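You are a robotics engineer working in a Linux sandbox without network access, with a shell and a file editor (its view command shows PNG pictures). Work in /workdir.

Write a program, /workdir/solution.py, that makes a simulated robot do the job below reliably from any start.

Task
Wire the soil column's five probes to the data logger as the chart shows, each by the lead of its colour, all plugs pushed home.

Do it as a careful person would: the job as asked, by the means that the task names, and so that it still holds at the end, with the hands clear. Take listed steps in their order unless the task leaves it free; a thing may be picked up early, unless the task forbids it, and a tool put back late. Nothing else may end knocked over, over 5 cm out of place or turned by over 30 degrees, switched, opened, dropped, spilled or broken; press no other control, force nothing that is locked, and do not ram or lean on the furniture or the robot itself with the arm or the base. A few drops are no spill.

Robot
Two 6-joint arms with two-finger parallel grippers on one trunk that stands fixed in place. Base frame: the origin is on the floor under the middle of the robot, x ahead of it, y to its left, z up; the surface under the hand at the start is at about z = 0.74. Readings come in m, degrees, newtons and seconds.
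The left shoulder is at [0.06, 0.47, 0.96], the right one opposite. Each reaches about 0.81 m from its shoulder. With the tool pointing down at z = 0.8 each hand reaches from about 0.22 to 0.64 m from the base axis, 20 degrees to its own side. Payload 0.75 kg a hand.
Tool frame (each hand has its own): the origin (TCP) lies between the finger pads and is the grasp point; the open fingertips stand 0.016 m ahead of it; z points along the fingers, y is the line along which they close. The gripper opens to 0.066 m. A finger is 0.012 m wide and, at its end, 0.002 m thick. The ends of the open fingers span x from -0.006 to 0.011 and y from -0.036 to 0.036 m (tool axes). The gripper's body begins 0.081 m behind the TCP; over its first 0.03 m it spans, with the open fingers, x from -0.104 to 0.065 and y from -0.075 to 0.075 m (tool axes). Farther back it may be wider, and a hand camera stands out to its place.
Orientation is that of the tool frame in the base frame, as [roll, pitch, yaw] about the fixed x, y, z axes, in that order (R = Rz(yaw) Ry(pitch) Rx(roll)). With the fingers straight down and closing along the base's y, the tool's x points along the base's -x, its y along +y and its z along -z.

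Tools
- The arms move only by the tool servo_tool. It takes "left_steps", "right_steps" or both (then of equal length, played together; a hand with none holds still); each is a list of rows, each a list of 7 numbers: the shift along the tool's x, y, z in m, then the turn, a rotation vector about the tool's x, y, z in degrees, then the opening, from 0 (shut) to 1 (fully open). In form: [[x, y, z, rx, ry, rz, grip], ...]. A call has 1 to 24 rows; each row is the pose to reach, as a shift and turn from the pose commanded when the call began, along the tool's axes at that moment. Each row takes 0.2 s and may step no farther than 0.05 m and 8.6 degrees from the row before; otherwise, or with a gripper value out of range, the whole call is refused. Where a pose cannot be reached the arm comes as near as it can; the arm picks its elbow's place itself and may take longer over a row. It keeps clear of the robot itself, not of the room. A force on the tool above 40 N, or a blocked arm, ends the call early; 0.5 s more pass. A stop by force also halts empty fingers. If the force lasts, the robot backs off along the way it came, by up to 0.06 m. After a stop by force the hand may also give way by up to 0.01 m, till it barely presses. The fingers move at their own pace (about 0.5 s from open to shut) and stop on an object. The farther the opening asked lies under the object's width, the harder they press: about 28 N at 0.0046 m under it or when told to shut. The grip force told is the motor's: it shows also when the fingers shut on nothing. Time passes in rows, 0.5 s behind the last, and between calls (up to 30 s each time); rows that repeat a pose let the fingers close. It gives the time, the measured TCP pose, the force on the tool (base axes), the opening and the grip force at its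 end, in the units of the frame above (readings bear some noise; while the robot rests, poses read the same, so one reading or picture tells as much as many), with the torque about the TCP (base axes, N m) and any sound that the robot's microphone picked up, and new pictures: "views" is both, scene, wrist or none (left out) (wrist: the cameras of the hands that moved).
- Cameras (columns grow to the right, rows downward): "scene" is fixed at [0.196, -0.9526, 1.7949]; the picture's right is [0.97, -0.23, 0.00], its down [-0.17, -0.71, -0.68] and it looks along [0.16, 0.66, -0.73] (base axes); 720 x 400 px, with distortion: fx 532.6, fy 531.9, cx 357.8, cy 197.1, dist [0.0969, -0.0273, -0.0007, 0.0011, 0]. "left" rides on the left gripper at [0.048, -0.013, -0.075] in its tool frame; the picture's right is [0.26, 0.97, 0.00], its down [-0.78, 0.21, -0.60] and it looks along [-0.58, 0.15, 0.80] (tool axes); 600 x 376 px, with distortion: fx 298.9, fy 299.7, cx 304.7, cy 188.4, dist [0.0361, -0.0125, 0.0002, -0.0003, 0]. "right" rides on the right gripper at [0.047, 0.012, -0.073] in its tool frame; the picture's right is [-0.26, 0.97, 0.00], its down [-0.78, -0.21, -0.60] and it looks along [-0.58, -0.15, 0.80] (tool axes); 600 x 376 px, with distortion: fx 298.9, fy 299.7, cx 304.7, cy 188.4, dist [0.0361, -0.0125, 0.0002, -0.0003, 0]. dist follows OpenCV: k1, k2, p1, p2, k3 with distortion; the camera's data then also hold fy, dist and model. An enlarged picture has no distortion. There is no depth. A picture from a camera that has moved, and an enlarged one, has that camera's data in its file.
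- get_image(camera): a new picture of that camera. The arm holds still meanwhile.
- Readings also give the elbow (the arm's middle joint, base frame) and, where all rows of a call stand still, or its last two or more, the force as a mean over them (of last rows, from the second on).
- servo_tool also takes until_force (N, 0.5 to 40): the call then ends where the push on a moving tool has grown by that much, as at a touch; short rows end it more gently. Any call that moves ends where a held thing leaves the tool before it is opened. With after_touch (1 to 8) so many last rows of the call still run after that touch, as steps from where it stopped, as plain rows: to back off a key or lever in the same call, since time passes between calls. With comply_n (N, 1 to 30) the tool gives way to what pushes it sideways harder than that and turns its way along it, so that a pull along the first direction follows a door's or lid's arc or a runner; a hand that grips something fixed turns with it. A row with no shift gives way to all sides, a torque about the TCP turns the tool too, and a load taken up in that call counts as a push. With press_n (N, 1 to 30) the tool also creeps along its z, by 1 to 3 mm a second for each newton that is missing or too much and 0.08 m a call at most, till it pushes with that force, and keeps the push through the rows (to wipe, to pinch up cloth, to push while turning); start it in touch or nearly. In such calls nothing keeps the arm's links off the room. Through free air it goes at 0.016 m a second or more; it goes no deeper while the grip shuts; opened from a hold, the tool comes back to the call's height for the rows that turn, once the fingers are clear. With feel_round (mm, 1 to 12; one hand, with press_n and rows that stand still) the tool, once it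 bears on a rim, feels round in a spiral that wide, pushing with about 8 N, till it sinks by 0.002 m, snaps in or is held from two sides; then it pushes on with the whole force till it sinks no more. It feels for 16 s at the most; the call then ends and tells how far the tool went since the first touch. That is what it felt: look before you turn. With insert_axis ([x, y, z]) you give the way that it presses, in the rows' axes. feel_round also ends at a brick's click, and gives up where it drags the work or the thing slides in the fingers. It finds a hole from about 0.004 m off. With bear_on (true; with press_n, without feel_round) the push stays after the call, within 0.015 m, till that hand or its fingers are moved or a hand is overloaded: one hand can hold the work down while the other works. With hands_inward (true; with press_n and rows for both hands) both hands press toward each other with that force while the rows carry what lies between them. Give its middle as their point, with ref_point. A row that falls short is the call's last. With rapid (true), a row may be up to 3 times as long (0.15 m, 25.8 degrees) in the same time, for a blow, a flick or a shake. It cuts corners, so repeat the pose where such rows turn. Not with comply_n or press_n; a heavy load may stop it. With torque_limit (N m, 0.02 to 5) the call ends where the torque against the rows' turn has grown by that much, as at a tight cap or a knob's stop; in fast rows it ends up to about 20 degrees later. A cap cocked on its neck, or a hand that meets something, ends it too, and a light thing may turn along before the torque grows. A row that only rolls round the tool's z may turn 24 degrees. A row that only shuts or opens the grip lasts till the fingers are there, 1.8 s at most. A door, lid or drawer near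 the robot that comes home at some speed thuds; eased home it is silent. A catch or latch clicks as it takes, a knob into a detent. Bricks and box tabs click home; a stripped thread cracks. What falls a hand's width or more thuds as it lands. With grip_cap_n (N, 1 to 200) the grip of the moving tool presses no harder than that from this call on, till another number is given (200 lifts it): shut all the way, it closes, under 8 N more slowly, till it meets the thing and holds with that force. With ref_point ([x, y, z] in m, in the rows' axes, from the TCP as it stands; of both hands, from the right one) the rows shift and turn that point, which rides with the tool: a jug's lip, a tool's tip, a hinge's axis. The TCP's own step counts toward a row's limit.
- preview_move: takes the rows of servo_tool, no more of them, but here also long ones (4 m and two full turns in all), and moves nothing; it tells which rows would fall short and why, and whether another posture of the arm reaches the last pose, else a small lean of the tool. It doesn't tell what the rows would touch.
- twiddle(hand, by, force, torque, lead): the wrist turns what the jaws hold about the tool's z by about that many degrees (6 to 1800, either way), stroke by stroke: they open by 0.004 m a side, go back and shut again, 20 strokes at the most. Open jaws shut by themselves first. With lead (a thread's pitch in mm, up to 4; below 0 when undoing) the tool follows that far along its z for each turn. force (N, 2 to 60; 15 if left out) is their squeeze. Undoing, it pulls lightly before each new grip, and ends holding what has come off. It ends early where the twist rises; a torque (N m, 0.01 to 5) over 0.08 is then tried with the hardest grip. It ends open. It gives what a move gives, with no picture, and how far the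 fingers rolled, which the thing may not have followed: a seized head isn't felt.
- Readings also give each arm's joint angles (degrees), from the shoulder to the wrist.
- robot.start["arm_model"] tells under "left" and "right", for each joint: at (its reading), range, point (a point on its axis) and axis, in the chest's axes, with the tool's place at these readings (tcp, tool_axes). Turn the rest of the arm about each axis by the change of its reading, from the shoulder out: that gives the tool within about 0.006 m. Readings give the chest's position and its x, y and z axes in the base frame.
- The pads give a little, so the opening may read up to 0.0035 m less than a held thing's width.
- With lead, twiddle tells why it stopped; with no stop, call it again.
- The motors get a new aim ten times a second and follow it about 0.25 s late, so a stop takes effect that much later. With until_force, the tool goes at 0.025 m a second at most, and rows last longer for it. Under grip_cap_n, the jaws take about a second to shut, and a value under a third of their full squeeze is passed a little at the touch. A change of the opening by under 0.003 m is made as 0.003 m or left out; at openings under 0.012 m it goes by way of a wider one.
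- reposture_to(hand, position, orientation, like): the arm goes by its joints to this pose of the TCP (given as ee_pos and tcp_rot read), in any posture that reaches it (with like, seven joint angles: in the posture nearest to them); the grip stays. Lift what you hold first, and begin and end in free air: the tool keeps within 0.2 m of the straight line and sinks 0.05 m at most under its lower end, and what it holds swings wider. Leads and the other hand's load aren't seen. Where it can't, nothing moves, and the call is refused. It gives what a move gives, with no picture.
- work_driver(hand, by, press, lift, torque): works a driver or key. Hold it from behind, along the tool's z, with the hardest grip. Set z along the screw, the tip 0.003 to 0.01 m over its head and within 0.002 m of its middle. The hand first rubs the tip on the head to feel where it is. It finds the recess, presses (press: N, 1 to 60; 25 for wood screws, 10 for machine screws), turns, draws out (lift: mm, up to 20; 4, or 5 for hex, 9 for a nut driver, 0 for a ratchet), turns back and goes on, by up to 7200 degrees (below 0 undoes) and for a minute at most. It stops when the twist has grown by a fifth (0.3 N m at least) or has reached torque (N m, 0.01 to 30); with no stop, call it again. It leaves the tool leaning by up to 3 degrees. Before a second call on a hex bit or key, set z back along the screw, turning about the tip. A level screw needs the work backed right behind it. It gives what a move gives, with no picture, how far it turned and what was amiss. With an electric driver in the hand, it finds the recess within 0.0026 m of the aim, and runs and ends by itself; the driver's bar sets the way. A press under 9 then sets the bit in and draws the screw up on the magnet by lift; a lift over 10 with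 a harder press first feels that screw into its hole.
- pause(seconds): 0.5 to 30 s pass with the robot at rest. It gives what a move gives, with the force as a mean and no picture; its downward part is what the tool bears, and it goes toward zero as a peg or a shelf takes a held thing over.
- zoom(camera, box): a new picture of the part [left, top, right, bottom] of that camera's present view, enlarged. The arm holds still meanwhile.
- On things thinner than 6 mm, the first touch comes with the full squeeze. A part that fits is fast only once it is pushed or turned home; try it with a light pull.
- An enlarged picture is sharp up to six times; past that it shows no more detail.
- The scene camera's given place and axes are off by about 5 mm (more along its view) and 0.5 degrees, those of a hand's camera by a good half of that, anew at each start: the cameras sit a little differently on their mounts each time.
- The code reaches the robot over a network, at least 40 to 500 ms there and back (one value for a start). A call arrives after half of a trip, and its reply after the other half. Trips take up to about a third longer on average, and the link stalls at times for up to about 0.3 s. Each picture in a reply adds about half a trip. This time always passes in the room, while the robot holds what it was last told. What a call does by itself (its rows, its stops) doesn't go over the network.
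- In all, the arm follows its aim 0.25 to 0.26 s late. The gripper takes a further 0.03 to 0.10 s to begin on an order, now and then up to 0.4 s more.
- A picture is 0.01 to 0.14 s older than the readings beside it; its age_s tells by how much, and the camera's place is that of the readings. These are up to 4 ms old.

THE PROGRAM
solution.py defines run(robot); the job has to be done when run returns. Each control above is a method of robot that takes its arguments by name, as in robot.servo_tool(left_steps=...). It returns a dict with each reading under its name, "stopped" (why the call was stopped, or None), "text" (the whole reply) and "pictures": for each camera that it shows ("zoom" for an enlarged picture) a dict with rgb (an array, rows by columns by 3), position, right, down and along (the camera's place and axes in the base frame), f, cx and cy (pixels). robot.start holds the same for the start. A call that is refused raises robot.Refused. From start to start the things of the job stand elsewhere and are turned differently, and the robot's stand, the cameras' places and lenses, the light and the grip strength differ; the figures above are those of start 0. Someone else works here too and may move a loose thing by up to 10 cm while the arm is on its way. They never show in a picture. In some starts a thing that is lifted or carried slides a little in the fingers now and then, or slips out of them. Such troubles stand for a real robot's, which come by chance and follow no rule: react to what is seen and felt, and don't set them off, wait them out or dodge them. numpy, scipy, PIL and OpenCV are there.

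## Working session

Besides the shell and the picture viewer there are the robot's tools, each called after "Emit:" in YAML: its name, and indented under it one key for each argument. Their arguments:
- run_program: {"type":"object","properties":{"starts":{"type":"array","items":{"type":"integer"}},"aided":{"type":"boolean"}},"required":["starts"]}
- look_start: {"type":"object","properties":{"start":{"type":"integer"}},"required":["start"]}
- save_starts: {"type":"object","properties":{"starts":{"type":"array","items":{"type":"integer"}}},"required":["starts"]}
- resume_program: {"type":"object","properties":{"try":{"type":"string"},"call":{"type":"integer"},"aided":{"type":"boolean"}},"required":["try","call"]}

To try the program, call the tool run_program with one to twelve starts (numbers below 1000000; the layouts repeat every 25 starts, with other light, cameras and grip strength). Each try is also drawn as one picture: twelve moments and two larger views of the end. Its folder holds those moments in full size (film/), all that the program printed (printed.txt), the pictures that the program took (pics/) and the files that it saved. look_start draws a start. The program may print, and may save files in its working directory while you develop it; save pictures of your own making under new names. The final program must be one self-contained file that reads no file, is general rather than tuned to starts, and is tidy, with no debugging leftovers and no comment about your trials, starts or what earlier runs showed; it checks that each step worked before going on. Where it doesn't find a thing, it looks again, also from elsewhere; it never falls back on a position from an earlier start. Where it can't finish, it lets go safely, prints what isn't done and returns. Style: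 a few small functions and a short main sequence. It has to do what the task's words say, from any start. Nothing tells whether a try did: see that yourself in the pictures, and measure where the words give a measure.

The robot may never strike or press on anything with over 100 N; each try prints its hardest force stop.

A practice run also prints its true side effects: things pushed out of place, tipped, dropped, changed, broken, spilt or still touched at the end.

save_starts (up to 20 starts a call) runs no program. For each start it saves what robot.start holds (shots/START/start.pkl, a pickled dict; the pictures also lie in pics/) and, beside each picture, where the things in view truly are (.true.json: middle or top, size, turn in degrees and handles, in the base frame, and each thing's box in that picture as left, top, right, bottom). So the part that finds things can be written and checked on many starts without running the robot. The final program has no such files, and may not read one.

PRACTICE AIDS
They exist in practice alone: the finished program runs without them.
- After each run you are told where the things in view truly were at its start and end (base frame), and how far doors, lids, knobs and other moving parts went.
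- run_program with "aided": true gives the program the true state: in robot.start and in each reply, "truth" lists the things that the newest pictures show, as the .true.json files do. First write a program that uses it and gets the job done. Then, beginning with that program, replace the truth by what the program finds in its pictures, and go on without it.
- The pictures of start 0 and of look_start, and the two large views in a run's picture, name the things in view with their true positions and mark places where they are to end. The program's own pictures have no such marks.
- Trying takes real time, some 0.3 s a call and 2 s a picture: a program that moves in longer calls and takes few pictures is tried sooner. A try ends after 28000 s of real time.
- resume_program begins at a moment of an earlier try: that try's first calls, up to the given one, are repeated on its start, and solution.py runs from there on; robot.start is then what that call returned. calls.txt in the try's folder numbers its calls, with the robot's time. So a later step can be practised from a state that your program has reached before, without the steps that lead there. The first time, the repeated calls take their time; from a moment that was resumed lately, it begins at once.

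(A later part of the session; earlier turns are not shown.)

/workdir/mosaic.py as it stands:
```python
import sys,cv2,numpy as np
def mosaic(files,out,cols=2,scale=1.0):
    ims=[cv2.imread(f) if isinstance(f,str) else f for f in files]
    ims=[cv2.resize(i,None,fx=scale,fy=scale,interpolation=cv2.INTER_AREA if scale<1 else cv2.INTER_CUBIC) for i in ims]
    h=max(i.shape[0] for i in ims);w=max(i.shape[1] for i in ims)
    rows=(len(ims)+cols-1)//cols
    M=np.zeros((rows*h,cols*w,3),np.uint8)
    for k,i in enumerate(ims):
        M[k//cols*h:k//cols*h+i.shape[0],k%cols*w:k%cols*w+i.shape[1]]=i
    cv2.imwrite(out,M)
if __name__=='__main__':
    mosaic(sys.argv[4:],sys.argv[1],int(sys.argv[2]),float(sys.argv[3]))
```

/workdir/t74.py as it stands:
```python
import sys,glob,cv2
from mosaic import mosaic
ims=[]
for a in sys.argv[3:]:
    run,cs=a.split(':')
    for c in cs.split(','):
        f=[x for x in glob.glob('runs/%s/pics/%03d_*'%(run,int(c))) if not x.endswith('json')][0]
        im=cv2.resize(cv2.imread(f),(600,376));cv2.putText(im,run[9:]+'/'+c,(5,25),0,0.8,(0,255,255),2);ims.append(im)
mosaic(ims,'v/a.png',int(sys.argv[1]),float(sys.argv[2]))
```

Emit:
run_program:
  starts: [320,321,324,329,332,334,337,339,341,344]

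```text
start 320: the program ran to its end; ended at 1334 s after 1048 calls; force stops 0; side effects: none; picture: runs/033_start320/film.png
truly, at the start (base frame, m): red lead middle [0.455, -0.036, 0.744]; red plug middle [0.442, 0.325, 0.747], turned -4.0 degrees; red plug middle [0.454, -0.397, 0.747], turned 167.0 degrees; yellow lead middle [0.512, 0.102, 0.743]; yellow plug middle [0.501, 0.465, 0.747], turned 4.0 degrees; yellow plug middle [0.517, -0.261, 0.747], turned 179.0 degrees; green lead middle [0.293, 0.158, 0.743]; green plug middle [0.374, 0.507, 0.747], turned 169.0 degrees; green plug middle [0.242, -0.183, 0.747], turned -162.0 degrees; blue lead middle [0.424, 0.016, 0.743]; blue plug middle [0.439, 0.381, 0.747], turned -6.0 degrees; blue plug middle [0.41, -0.349, 0.747], turned 177.0 degrees; white lead middle [0.285, 0.008, 0.743]; white plug middle [0.239, 0.37, 0.747], turned 10.0 degrees; white plug middle [0.329, -0.355, 0.747], turned -174.0 degrees
truly, at the end (base frame, m): red lead middle [0.428, 0.152, 0.759]; red plug middle [0.527, 0.42, 0.795], turned -89.0 degrees; red plug middle [0.527, -0.095, 0.795], turned -89.0 degrees; yellow lead middle [0.389, 0.152, 0.757]; yellow plug middle [0.527, 0.35, 0.795], turned 86.0 degrees; yellow plug middle [0.527, -0.05, 0.795], turned -88.0 degrees; green lead middle [0.391, 0.077, 0.76]; green plug middle [0.527, 0.28, 0.795], turned 89.0 degrees; green plug middle [0.527, -0.185, 0.795], turned -90.0 degrees; blue lead middle [0.417, 0.007, 0.762]; blue plug middle [0.527, 0.21, 0.795], turned -90.0 degrees; blue plug middle [0.527, -0.23, 0.795], turned -90.0 degrees; white lead middle [0.36, 0.032, 0.758]; white plug middle [0.527, 0.14, 0.795], turned -89.0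 degrees; white plug middle [0.527, -0.14, 0.795], turned -92.0 degrees
All ten plugs are home.

start 321: the program ran to its end; ended at 1206 s after 982 calls; force stops 0; side effects: none; picture: runs/033_start321/film.png
truly, at the start (base frame, m): red lead middle [0.449, 0.033, 0.743]; red plug middle [0.43, 0.397, 0.747], turned 11.0 degrees; red plug middle [0.468, -0.332, 0.747], turned 4.0 degrees; yellow lead middle [0.474, 0.116, 0.743]; yellow plug middle [0.477, 0.481, 0.747], turned 1.0 degrees; yellow plug middle [0.472, -0.249, 0.747], turned 163.0 degrees; green lead middle [0.29, 0.053, 0.743]; green plug middle [0.253, 0.416, 0.747], turned -174.0 degrees; green plug middle [0.329, -0.31, 0.747], turned -180.0 degrees; blue lead middle [0.4, 0.168, 0.743]; blue plug middle [0.372, 0.532, 0.747], turned 168.0 degrees; blue plug middle [0.428, -0.196, 0.747], turned -176.0 degrees; white lead middle [0.34, 0.144, 0.743]; white plug middle [0.288, 0.505, 0.747], turned 13.0 degrees; white plug middle [0.39, -0.218, 0.747], turned -173.0 degrees
truly, at the end (base frame, m): red lead middle [0.403, 0.218, 0.757]; red plug middle [0.527, 0.47, 0.795], turned 89.0 degrees; red plug middle [0.527, -0.045, 0.795], turned -90.0 degrees; yellow lead middle [0.397, 0.159, 0.757]; yellow plug middle [0.527, 0.4, 0.795], turned 88.0 degrees; yellow plug middle [0.527, 0.0, 0.795], turned -88.0 degrees; green lead middle [0.384, 0.101, 0.76]; green plug middle [0.527, 0.33, 0.795], turned 86.0 degrees; green plug middle [0.527, -0.135, 0.795], turned -90.0 degrees; blue lead middle [0.389, 0.078, 0.758]; blue plug middle [0.527, 0.26, 0.795], turned 77.0 degrees; blue plug middle [0.527, -0.18, 0.795], turned -123.0 degrees; white lead middle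 [0.373, 0.103, 0.758]; white plug middle [0.527, 0.19, 0.795], turned -85.0 degrees; white plug middle [0.527, -0.09, 0.795], turned -90.0 degrees
the yellow plug sits badly in the fingers
All ten plugs are home.

start 324: the program ran to its end; ended at 1369 s after 1109 calls; force stops 0; side effects: none; picture: runs/033_start324/film.png
truly, at the start (base frame, m): red lead middle [0.456, 0.065, 0.747]; red plug middle [0.491, 0.418, 0.747], turned 5.0 degrees; red plug middle [0.439, -0.293, 0.747], turned 176.0 degrees; yellow lead middle [0.473, 0.107, 0.744]; yellow plug middle [0.462, 0.467, 0.747], turned -2.0 degrees; yellow plug middle [0.478, -0.255, 0.747], turned 178.0 degrees; green lead middle [0.243, 0.012, 0.743]; green plug middle [0.255, 0.376, 0.747], turned 178.0 degrees; green plug middle [0.234, -0.353, 0.747], turned 172.0 degrees; blue lead middle [0.427, 0.22, 0.743]; blue plug middle [0.422, 0.584, 0.747], turned 5.0 degrees; blue plug middle [0.431, -0.145, 0.747], turned -180.0 degrees; white lead middle [0.324, 0.165, 0.743]; white plug middle [0.324, 0.53, 0.747], turned 5.0 degrees; white plug middle [0.322, -0.2, 0.747], turned 179.0 degrees
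truly, at the end (base frame, m): red lead middle [0.436, 0.183, 0.756]; red plug middle [0.527, 0.47, 0.795], turned 88.0 degrees; red plug middle [0.527, -0.045, 0.795], turned -91.0 degrees; yellow lead middle [0.44, 0.13, 0.759]; yellow plug middle [0.526, 0.4, 0.795], turned 85.0 degrees; yellow plug middle [0.527, -0.001, 0.795], turned -90.0 degrees; green lead middle [0.38, 0.106, 0.761]; green plug middle [0.527, 0.33, 0.795], turned 90.0 degrees; green plug middle [0.527, -0.135, 0.795], turned -90.0 degrees; blue lead middle [0.393, 0.08, 0.763]; blue plug middle [0.527, 0.26, 0.795], turned 92.0 degrees; white lead middle [0.351, 0.071, 0.759]; white plug middle [0.527, 0.19, 0.795], turned -63.0 degrees
the yellow plug sits badly in the fingers
All ten plugs are home.

start 329: the program ran to its end; ended at 1469 s after 1056 calls; force stops 1, the hardest at 40 N; side effects: none; picture: runs/033_start329/film.png
truly, at the start (base frame, m): red lead middle [0.491, 0.022, 0.743]; red plug middle [0.5, 0.379, 0.747], turned 1.0 degrees; red plug middle [0.487, -0.336, 0.747], turned -5.0 degrees; yellow lead middle [0.47, 0.081, 0.744]; yellow plug middle [0.508, 0.442, 0.747], turned 2.0 degrees; yellow plug middle [0.436, -0.281, 0.747], turned 175.0 degrees; green lead middle [0.259, 0.009, 0.743]; green plug middle [0.288, 0.373, 0.747], turned 175.0 degrees; blue lead middle [0.408, 0.145, 0.743]; blue plug middle [0.423, 0.509, 0.747], turned 161.0 degrees; blue plug middle [0.392, -0.22, 0.747], turned 177.0 degrees; white lead middle [0.356, 0.124, 0.743]; white plug middle [0.378, 0.488, 0.747], turned 1.0 degrees; white plug middle [0.333, -0.24, 0.747], turned 176.0 degrees
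truly, at the end (base frame, m): red lead middle [0.4, 0.166, 0.758]; red plug middle [0.527, 0.42, 0.795], turned 97.0 degrees; red plug middle [0.527, -0.095, 0.795], turned 89.0 degrees; yellow lead middle [0.398, 0.101, 0.76]; yellow plug middle [0.527, 0.35, 0.795], turned -90.0 degrees; yellow plug middle [0.526, -0.05, 0.795], turned 92.0 degrees; green lead middle [0.383, 0.072, 0.76]; green plug middle [0.527, 0.28, 0.795], turned 90.0 degrees; green plug middle [0.527, -0.185, 0.795], turned -91.0 degrees; blue lead middle [0.402, 0.04, 0.761]; blue plug middle [0.527, 0.21, 0.795], turned -90.0 degrees; blue plug middle [0.527, -0.23, 0.795], turned -90.0 degrees; white lead middle [0.387, 0.072, 0.76]; white plug middle [0.527, -0.14, 0.795], turned -88.0 degrees
All ten plugs are home.

start 332: the program ran to its end; ended at 1632 s after 1084 calls; force stops 1, the hardest at 40 N; side effects: none; picture: runs/033_start332/film.png
truly, at the start (base frame, m): red lead middle [0.376, -0.093, 0.743]; red plug middle [0.359, 0.271, 0.747], turned 13.0 degrees; red plug middle [0.394, -0.458, 0.747], turned 4.0 degrees; yellow lead middle [0.449, 0.108, 0.743]; yellow plug middle [0.46, 0.47, 0.747], turned 2.0 degrees; yellow plug middle [0.445, -0.256, 0.747], turned 4.0 degrees; green lead middle [0.25, 0.011, 0.743]; green plug middle [0.273, 0.376, 0.747], turned 176.0 degrees; green plug middle [0.227, -0.353, 0.747], turned 171.0 degrees; blue lead middle [0.464, 0.105, 0.744]; blue plug middle [0.528, 0.463, 0.747], turned 170.0 degrees; blue plug middle [0.399, -0.252, 0.747], turned -10.0 degrees; white lead middle [0.346, 0.002, 0.743]; white plug middle [0.314, 0.366, 0.747], turned 10.0 degrees; white plug middle [0.376,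 -0.362, 0.747], turned -176.0 degrees
truly, at the end (base frame, m): red lead middle [0.409, 0.09, 0.758]; red plug middle [0.527, 0.37, 0.795], turned -89.0 degrees; red plug middle [0.527, -0.145, 0.795], turned -91.0 degrees; yellow lead middle [0.408, 0.114, 0.757]; yellow plug middle [0.527, 0.3, 0.795], turned 77.0 degrees; yellow plug middle [0.527, -0.1, 0.795], turned -90.0 degrees; green lead middle [0.383, 0.01, 0.759]; green plug middle [0.527, 0.23, 0.795], turned -88.0 degrees; green plug middle [0.527, -0.235, 0.795], turned -91.0 degrees; blue lead middle [0.4, -0.011, 0.761]; blue plug middle [0.527, 0.16, 0.795], turned -89.0 degrees; blue plug middle [0.527, -0.28, 0.795], turned -90.0 degrees; white lead middle [0.367, -0.004, 0.757]; white plug middle [0.527, 0.09, 0.795], turned -90.0 degrees; white plug middle [0.527, -0.19, 0.795], turned -95.0 degrees
the left arm was stopped
All ten plugs are home.

start 334: the program ran to its end; ended at 2229 s after 1412 calls; force stops 0; side effects: none; picture: runs/033_start334/film.png
truly, at the start (base frame, m): red lead middle [0.454, 0.02, 0.743]; red plug middle [0.436, 0.384, 0.747], turned 12.0 degrees; red plug middle [0.472, -0.345, 0.747], turned 4.0 degrees; yellow lead middle [0.518, 0.107, 0.743]; yellow plug middle [0.514, 0.472, 0.747], turned 2.0 degrees; yellow plug middle [0.523, -0.258, 0.747], turned 168.0 degrees; green lead middle [0.296, 0.059, 0.743]; green plug middle [0.303, 0.423, 0.747], turned 179.0 degrees; green plug middle [0.29, -0.306, 0.747], turned 173.0 degrees; blue lead middle [0.56, -0.012, 0.743]; blue plug middle [0.54, 0.352, 0.747], turned 166.0 degrees; blue plug middle [0.58, -0.377, 0.747], turned -178.0 degrees; white lead middle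 [0.383, 0.117, 0.743]; white plug middle [0.386, 0.482, 0.747], turned 4.0 degrees; white plug middle [0.379, -0.248, 0.747], turned 179.0 degrees
truly, at the end (base frame, m): red lead middle [0.458, 0.137, 0.759]; red plug middle [0.577, 0.42, 0.795], turned -74.0 degrees; red plug middle [0.577, -0.095, 0.795], turned -89.0 degrees; yellow lead middle [0.438, 0.163, 0.759]; yellow plug middle [0.577, 0.35, 0.795], turned 85.0 degrees; yellow plug middle [0.577, -0.05, 0.795], turned -89.0 degrees; green lead middle [0.447, 0.031, 0.759]; green plug middle [0.577, 0.28, 0.795], turned 88.0 degrees; green plug middle [0.577, -0.185, 0.795], turned -90.0 degrees; blue lead middle [0.427, 0.007, 0.759]; blue plug middle [0.577, 0.21, 0.795], turned 85.0 degrees; blue plug middle [0.577, -0.23, 0.795], turned -94.0 degrees; white lead middle [0.45, 0.069, 0.76]; white plug middle [0.577, 0.14, 0.795], turned -90.0 degrees; white plug middle [0.577, -0.14, 0.795], turned 111.0 degrees
another cord hangs on the yellow plug
the yellow plug sits badly in the fingers
All ten plugs are home.

start 337: the program ran to its end; ended at 1984 s after 1701 calls; force stops 0; side effects: none; picture: runs/033_start337/film.png
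truly, at the start (base frame, m): red lead middle [0.46, -0.105, 0.743]; red plug middle [0.436, 0.259, 0.747], turned 176.0 degrees; red plug middle [0.478, -0.47, 0.747], turned 4.0 degrees; yellow lead middle [0.521, 0.059, 0.743]; yellow plug middle [0.524, 0.42, 0.747], turned 3.0 degrees; yellow plug middle [0.419, -0.274, 0.747], turned 137.0 degrees; green lead middle [0.374, 0.108, 0.743]; green plug middle [0.422, 0.47, 0.747], turned 172.0 degrees; green plug middle [0.327, -0.254, 0.747], turned 167.0 degrees; blue lead middle [0.556, -0.114, 0.743]; blue plug middle [0.548, 0.248, 0.747], turned 99.0 degrees; blue plug middle [0.553, -0.476, 0.747], turned 178.0 degrees; white lead middle [0.432, -0.054, 0.744]; white plug middle [0.479, 0.301, 0.747], turned -178.0 degrees; white plug middle [0.364, -0.41, 0.747], turned 170.0 degrees
truly, at the end (base frame, m): red lead middle [0.484, 0.031, 0.758]; red plug middle [0.577, 0.32, 0.795], turned -88.0 degrees; red plug middle [0.577, -0.195, 0.795], turned -90.0 degrees; yellow lead middle [0.516, 0.03, 0.755]; yellow plug middle [0.577, 0.25, 0.795], turned 75.0 degrees; yellow plug middle [0.577, -0.15, 0.795], turned -87.0 degrees; green lead middle [0.451, -0.018, 0.761]; green plug middle [0.577, 0.18, 0.795], turned -88.0 degrees; green plug middle [0.577, -0.285, 0.795], turned 94.0 degrees; blue lead middle [0.501, -0.099, 0.752]; blue plug middle [0.479, 0.219, 0.765], turned 97.0 degrees; blue plug middle [0.577, -0.33, 0.795], turned -100.0 degrees; white lead middle [0.468, -0.105, 0.759]; white plug middle [0.577, 0.04, 0.795], turned -94.0 degrees; white plug middle [0.577, -0.24, 0.795], turned -91.0 degrees
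the blue plug was not found
the blue plug was not found
the blue plug was not found
the blue plug was not found
the blue plug slipped from the fingers
the fingers did not close on the blue plug alone
Not plugged in: blue at the probes

start 339: the program ran to its end; ended at 1301 s after 1176 calls; force stops 0; side effects: none; picture: runs/033_start339/film.png
truly, at the start (base frame, m): red lead middle [0.346, -0.043, 0.743]; red plug middle [0.385, 0.32, 0.747], turned 1.0 degrees; red plug middle [0.308, -0.406, 0.747], turned -5.0 degrees; yellow lead middle [0.494, -0.04, 0.743]; yellow plug middle [0.506, 0.325, 0.747], turned 0.0 degrees; yellow plug middle [0.482, -0.405, 0.747], turned 154.0 degrees; green lead middle [0.342, 0.146, 0.743]; green plug middle [0.392, 0.506, 0.747], turned 170.0 degrees; green plug middle [0.287, -0.214, 0.747], turned 179.0 degrees; blue lead middle [0.436, 0.031, 0.743]; blue plug middle [0.407, 0.395, 0.747], turned 130.0 degrees; blue plug middle [0.464, -0.333, 0.747], turned -176.0 degrees; white lead middle [0.321, 0.075, 0.744]; white plug middle [0.329, 0.436, 0.747], turned -3.0 degrees; white plug middle [0.299, -0.282, 0.747], turned 164.0 degrees
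truly, at the end (base frame, m): red lead middle [0.392, 0.107, 0.76]; red plug middle [0.527, 0.37, 0.795], turned 85.0 degrees; red plug middle [0.527, -0.145, 0.795], turned -91.0 degrees; yellow lead middle [0.382, 0.068, 0.758]; yellow plug middle [0.527, 0.3, 0.795], turned -72.0 degrees; yellow plug middle [0.527, -0.1, 0.795], turned -90.0 degrees; green lead middle [0.386, 0.024, 0.759]; green plug middle [0.527, 0.23, 0.795], turned 87.0 degrees; green plug middle [0.527, -0.235, 0.795], turned 53.0 degrees; blue lead middle [0.436, 0.004, 0.763]; blue plug middle [0.527, 0.16, 0.795], turned -91.0 degrees; blue plug middle [0.527, -0.28, 0.795], turned -91.0 degrees; white lead middle [0.348, -0.045, 0.76]; white plug middle [0.527, 0.09, 0.795], turned -89.0 degrees; white plug middle [0.527, -0.19, 0.795], turned -90.0 degrees
the blue plug sits badly in the fingers
All ten plugs are home.

start 341: the program ran to its end; ended at 1283 s after 1014 calls; force stops 0; side effects: none; picture: runs/033_start341/film.png
truly, at the start (base frame, m): red lead middle [0.482, -0.112, 0.743]; red plug middle [0.494, 0.253, 0.747], turned 30.0 degrees; red plug middle [0.47, -0.477, 0.747], turned 0.0 degrees; yellow lead middle [0.518, 0.046, 0.743]; yellow plug middle [0.528, 0.411, 0.747], turned 1.0 degrees; yellow plug middle [0.509, -0.319, 0.747], turned 21.0 degrees; green lead middle [0.31, 0.029, 0.743]; green plug middle [0.331, 0.393, 0.747], turned 177.0 degrees; green plug middle [0.291, -0.335, 0.747], turned 171.0 degrees; blue lead middle [0.452, 0.049, 0.744]; blue plug middle [0.415, 0.41, 0.747], turned 9.0 degrees; blue plug middle [0.56, -0.288, 0.747], turned -139.0 degrees; white lead middle [0.381, -0.056, 0.743]; white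 plug middle [0.389, 0.309, 0.747], turned 4.0 degrees; white plug middle [0.372, -0.421, 0.747], turned 178.0 degrees
truly, at the end (base frame, m): red lead middle [0.459, 0.033, 0.76]; red plug middle [0.577, 0.32, 0.795], turned 86.0 degrees; red plug middle [0.577, -0.195, 0.795], turned -90.0 degrees; yellow lead middle [0.445, 0.04, 0.759]; yellow plug middle [0.577, -0.15, 0.795], turned -89.0 degrees; green lead middle [0.435, -0.031, 0.757]; green plug middle [0.577, 0.18, 0.795], turned -86.0 degrees; green plug middle [0.577, -0.285, 0.795], turned -91.0 degrees; blue lead middle [0.441, -0.065, 0.76]; blue plug middle [0.577, 0.11, 0.795], turned -90.0 degrees; blue plug middle [0.577, -0.33, 0.794], turned -98.0 degrees; white lead middle [0.434, -0.154, 0.764]; white plug middle [0.577, 0.04, 0.795], turned -90.0 degrees; white plug middle [0.577, -0.24, 0.795], turned -90.0 degrees
the blue plug is held the wrong way round
All ten plugs are home.

start 344: the program ran to its end; ended at 1471 s after 1121 calls; force stops 0; side effects: none; picture: runs/033_start344/film.png
truly, at the start (base frame, m): red lead middle [0.43, -0.018, 0.743]; red plug middle [0.404, 0.346, 0.747], turned 21.0 degrees; red plug middle [0.456, -0.382, 0.747], turned 5.0 degrees; yellow lead middle [0.53, 0.114, 0.743]; yellow plug middle [0.557, 0.476, 0.747], turned -6.0 degrees; yellow plug middle [0.497, -0.247, 0.747], turned 13.0 degrees; green lead middle [0.364, 0.165, 0.743]; green plug middle [0.396, 0.527, 0.747], turned 179.0 degrees; green plug middle [0.332, -0.198, 0.747], turned 91.0 degrees; blue lead middle [0.505, 0.175, 0.744]; blue plug middle [0.469, 0.525, 0.747], turned -167.0 degrees; blue plug middle [0.55, -0.15, 0.747], turned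 -26.0 degrees; white lead middle [0.369, 0.022, 0.744]; white plug middle [0.341, 0.383, 0.747], turned 5.0 degrees; white plug middle [0.373, -0.342, 0.747], turned 180.0 degrees
truly, at the end (base frame, m): red lead middle [0.452, 0.139, 0.76]; red plug middle [0.577, 0.42, 0.795], turned -88.0 degrees; red plug middle [0.577, -0.095, 0.795], turned -89.0 degrees; yellow lead middle [0.437, 0.108, 0.757]; yellow plug middle [0.577, 0.35, 0.795], turned 68.0 degrees; yellow plug middle [0.577, -0.05, 0.795], turned -90.0 degrees; green lead middle [0.433, 0.064, 0.76]; green plug middle [0.577, 0.28, 0.795], turned 89.0 degrees; green plug middle [0.577, -0.185, 0.795], turned -89.0 degrees; blue lead middle [0.453, 0.037, 0.761]; blue plug middle [0.577, 0.21, 0.795], turned -91.0 degrees; blue plug middle [0.577, -0.23, 0.795], turned 90.0 degrees; white lead middle [0.397, -0.005, 0.76]; white plug middle [0.577, 0.14, 0.795], turned -89.0 degrees; white plug middle [0.577, -0.141, 0.795], turned -89.0 degrees
the blue plug sits badly in the fingers
All ten plugs are home.
```

```bash
cd /workdir; cmp solution.py runs/033_start320/solution.py && echo same; last(){ ls runs/033_start$1/pics | grep zoom | grep -v json | cut -d_ -f1 | sort -n | tail -10 | sed -n "$2" | paste -sd,; }; python t74.py 5 0.6 033_start324:$(last 324 6,10p) 033_start329:$(last 329 1,5p) 033_start341:$(last 341 1,5p); cp v/a.png v/b.png; ls runs/033_start337/pics | grep -v json | sed 's/\.png//g' | sort -n | grep -v right | tr '\n' ' '
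```

```text
same
000_left 000_scene 006_left 012_left 017_left 022_left 028_left 032_left 039_left 046_left 050_left 053_left 058_left 138_left 143_left 152_left 178_left 198_left 201_left 209_left 220_left 233_zoom 240_zoom 246_zoom 276_zoom 283_zoom 311_zoom 316_left 319_left 325_left 333_left 350_zoom 356_zoom 362_zoom 389_zoom 396_zoom 419_zoom 426_left 430_left 437_left 440_left 445_left 450_left 455_left 459_left 470_left 480_zoom 489_zoom 492_zoom 523_zoom 529_zoom 547_zoom 554_left 558_left 562_left 566_left 570_left 575_left 580_left 588_left 592_left 597_left 606_left 618_zoom 625_zoom 631_zoom 658_zoom 665_zoom 689_zoom 694_left 699_left 705_left 710_left 716_left 720_left 725_left 733_left 738_left 742_left 747_left 754_left 758_left 763_left 772_left 776_left 780_left 785_left 791_left 795_left 801_left 810_left 814_left 818_left 821_left 829_left 834_left 840_left 845_left 850_left 855_left 858_left 864_left 870_left 877_left 885_left 889_left 894_left 898_left 905_left 911_left 917_left 926_left 930_left 935_left 939_left 946_left 951_left 957_left 964_left 968_left 972_left 976_left 984_left 989_left 994_left 999_left 1004_left 1009_left 1012_left 1020_left 1024_left 1029_left 1037_left 1041_left 1045_left 1052_left 1057_left 1061_left 1066_left 1076_left 1087_zoom 1096_left 1104_left 1113_left 1127_left 1132_left 1136_left 1139_left 1145_left 1156_left 1203_zoom 1211_zoom 1217_zoom 1243_zoom 1282_zoom 1289_zoom 1293_zoom 1324_zoom 1374_zoom 1380_zoom 1387_zoom 1417_zoom 1458_zoom 1465_zoom 1472_zoom 1503_zoom 1537_zoom 1544_zoom 1551_zoom 1581_zoom 1590_zoom 1594_zoom 1598_zoom 1602_zoom 1606_zoom 1616_zoom 1623_zoom 1631_zoom 1639_zoom 1646_zoom 1658_zoom 1661_zoom 1665_zoom 1670_zoom 1674_zoom 1683_zoom 1691_zoom 1697_zoom 1704_zoom 1707_zoom 1718_zoom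 1722_zoom 1726_zoom 1731_zoom 1735_zoom 1747_zoom 1754_zoom 1760_zoom 1766_zoom 1770_zoom 
```

View /workdir/v/b.png

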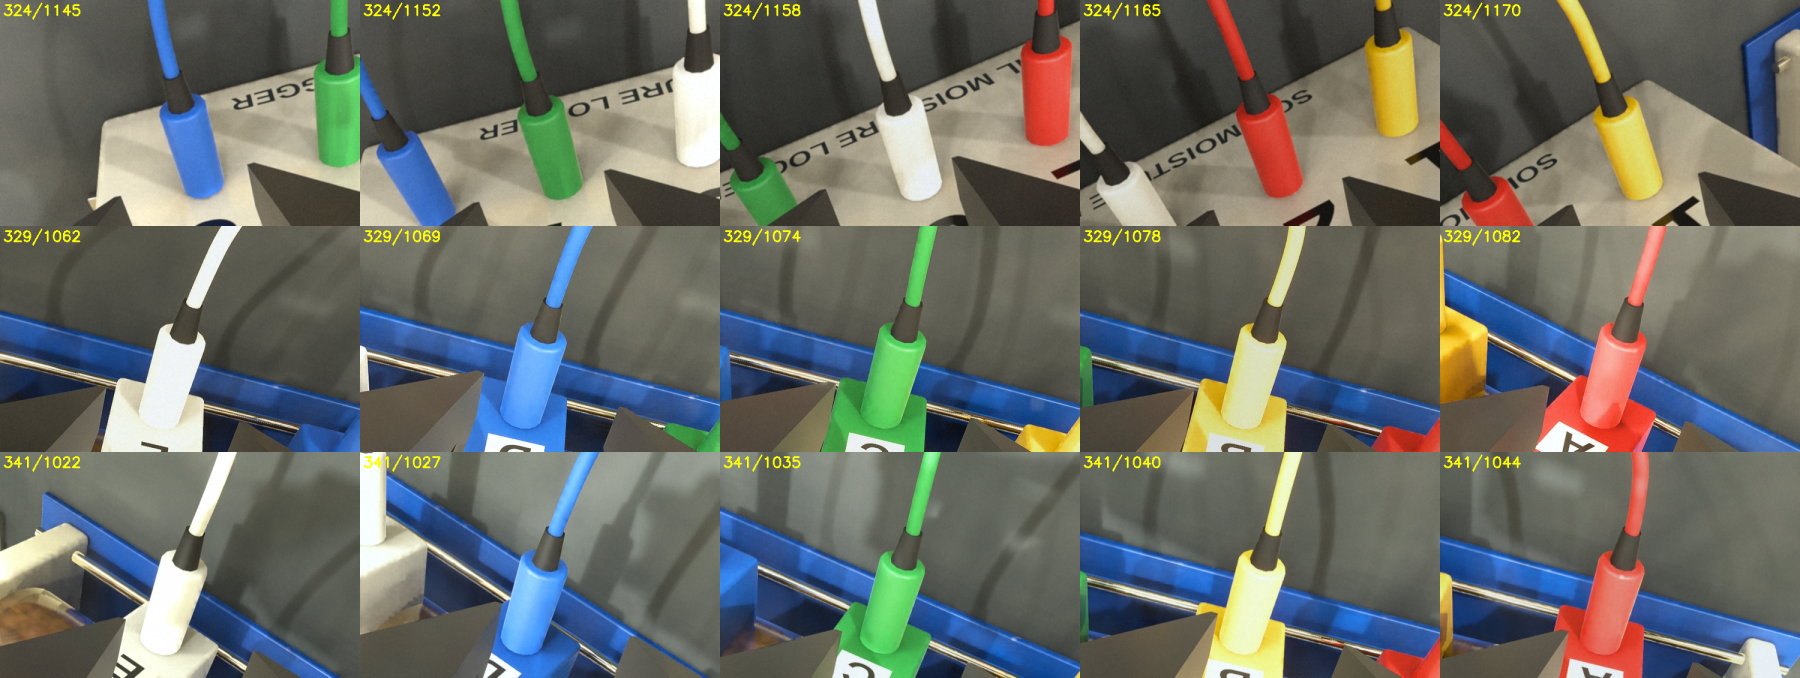

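```bash
cd /workdir; python t74.py 4 0.75 033_start337:138,143,152,178,754,758,1066,1076,1087,1104,1113,1156
```

```text
(no output)
```

View /workdir/v/a.png

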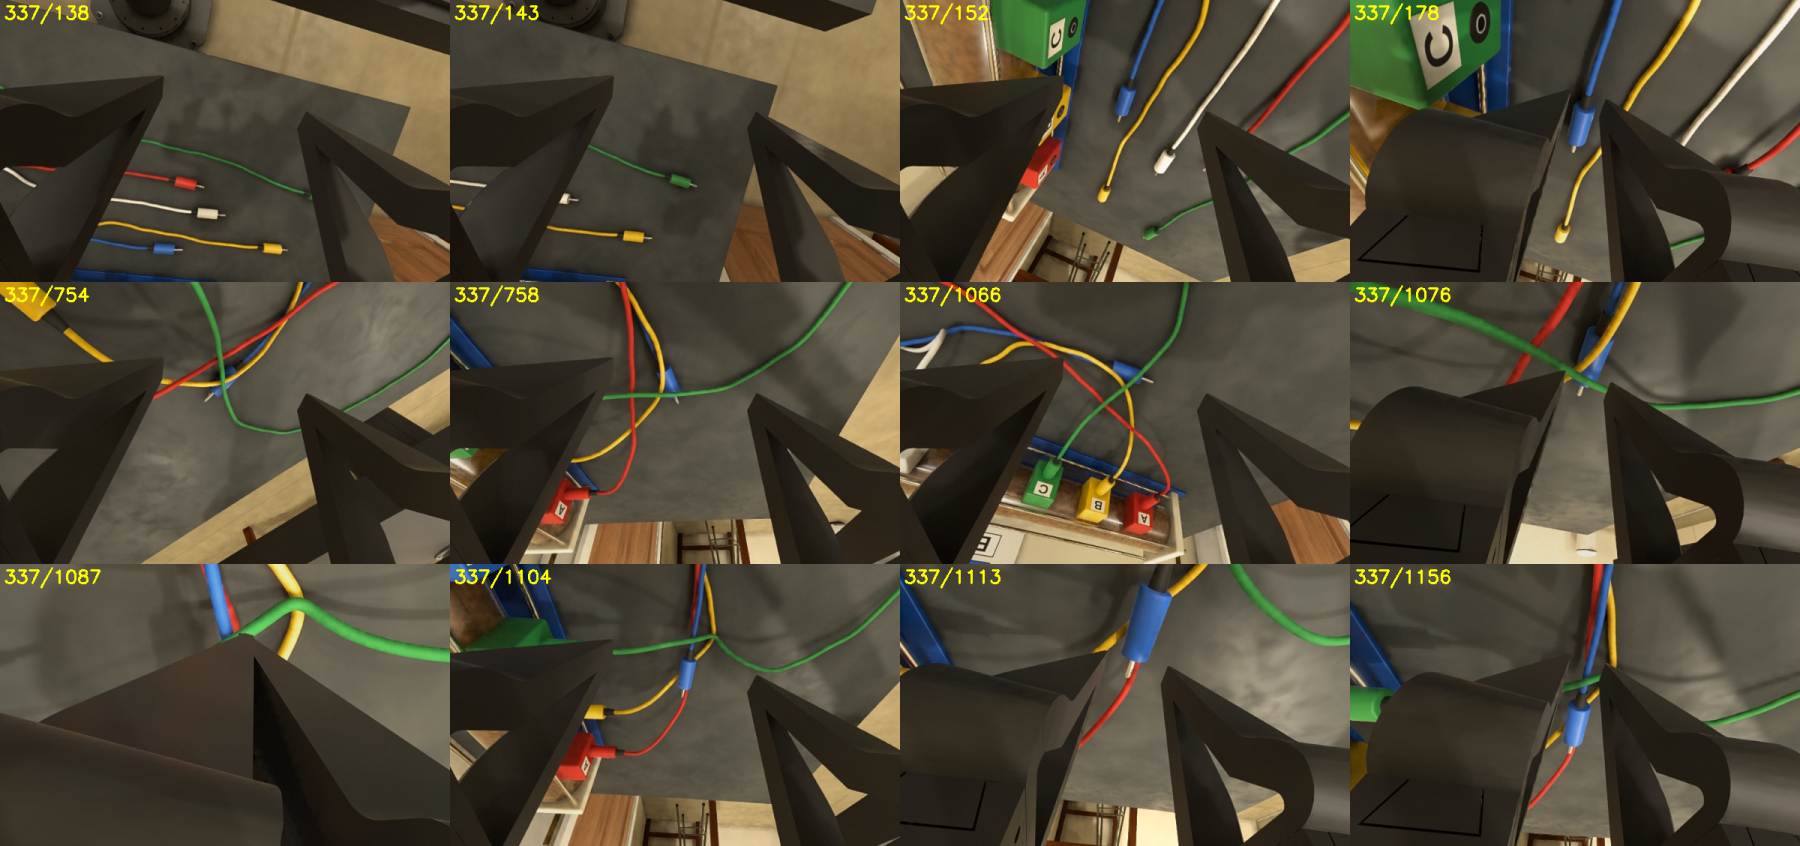

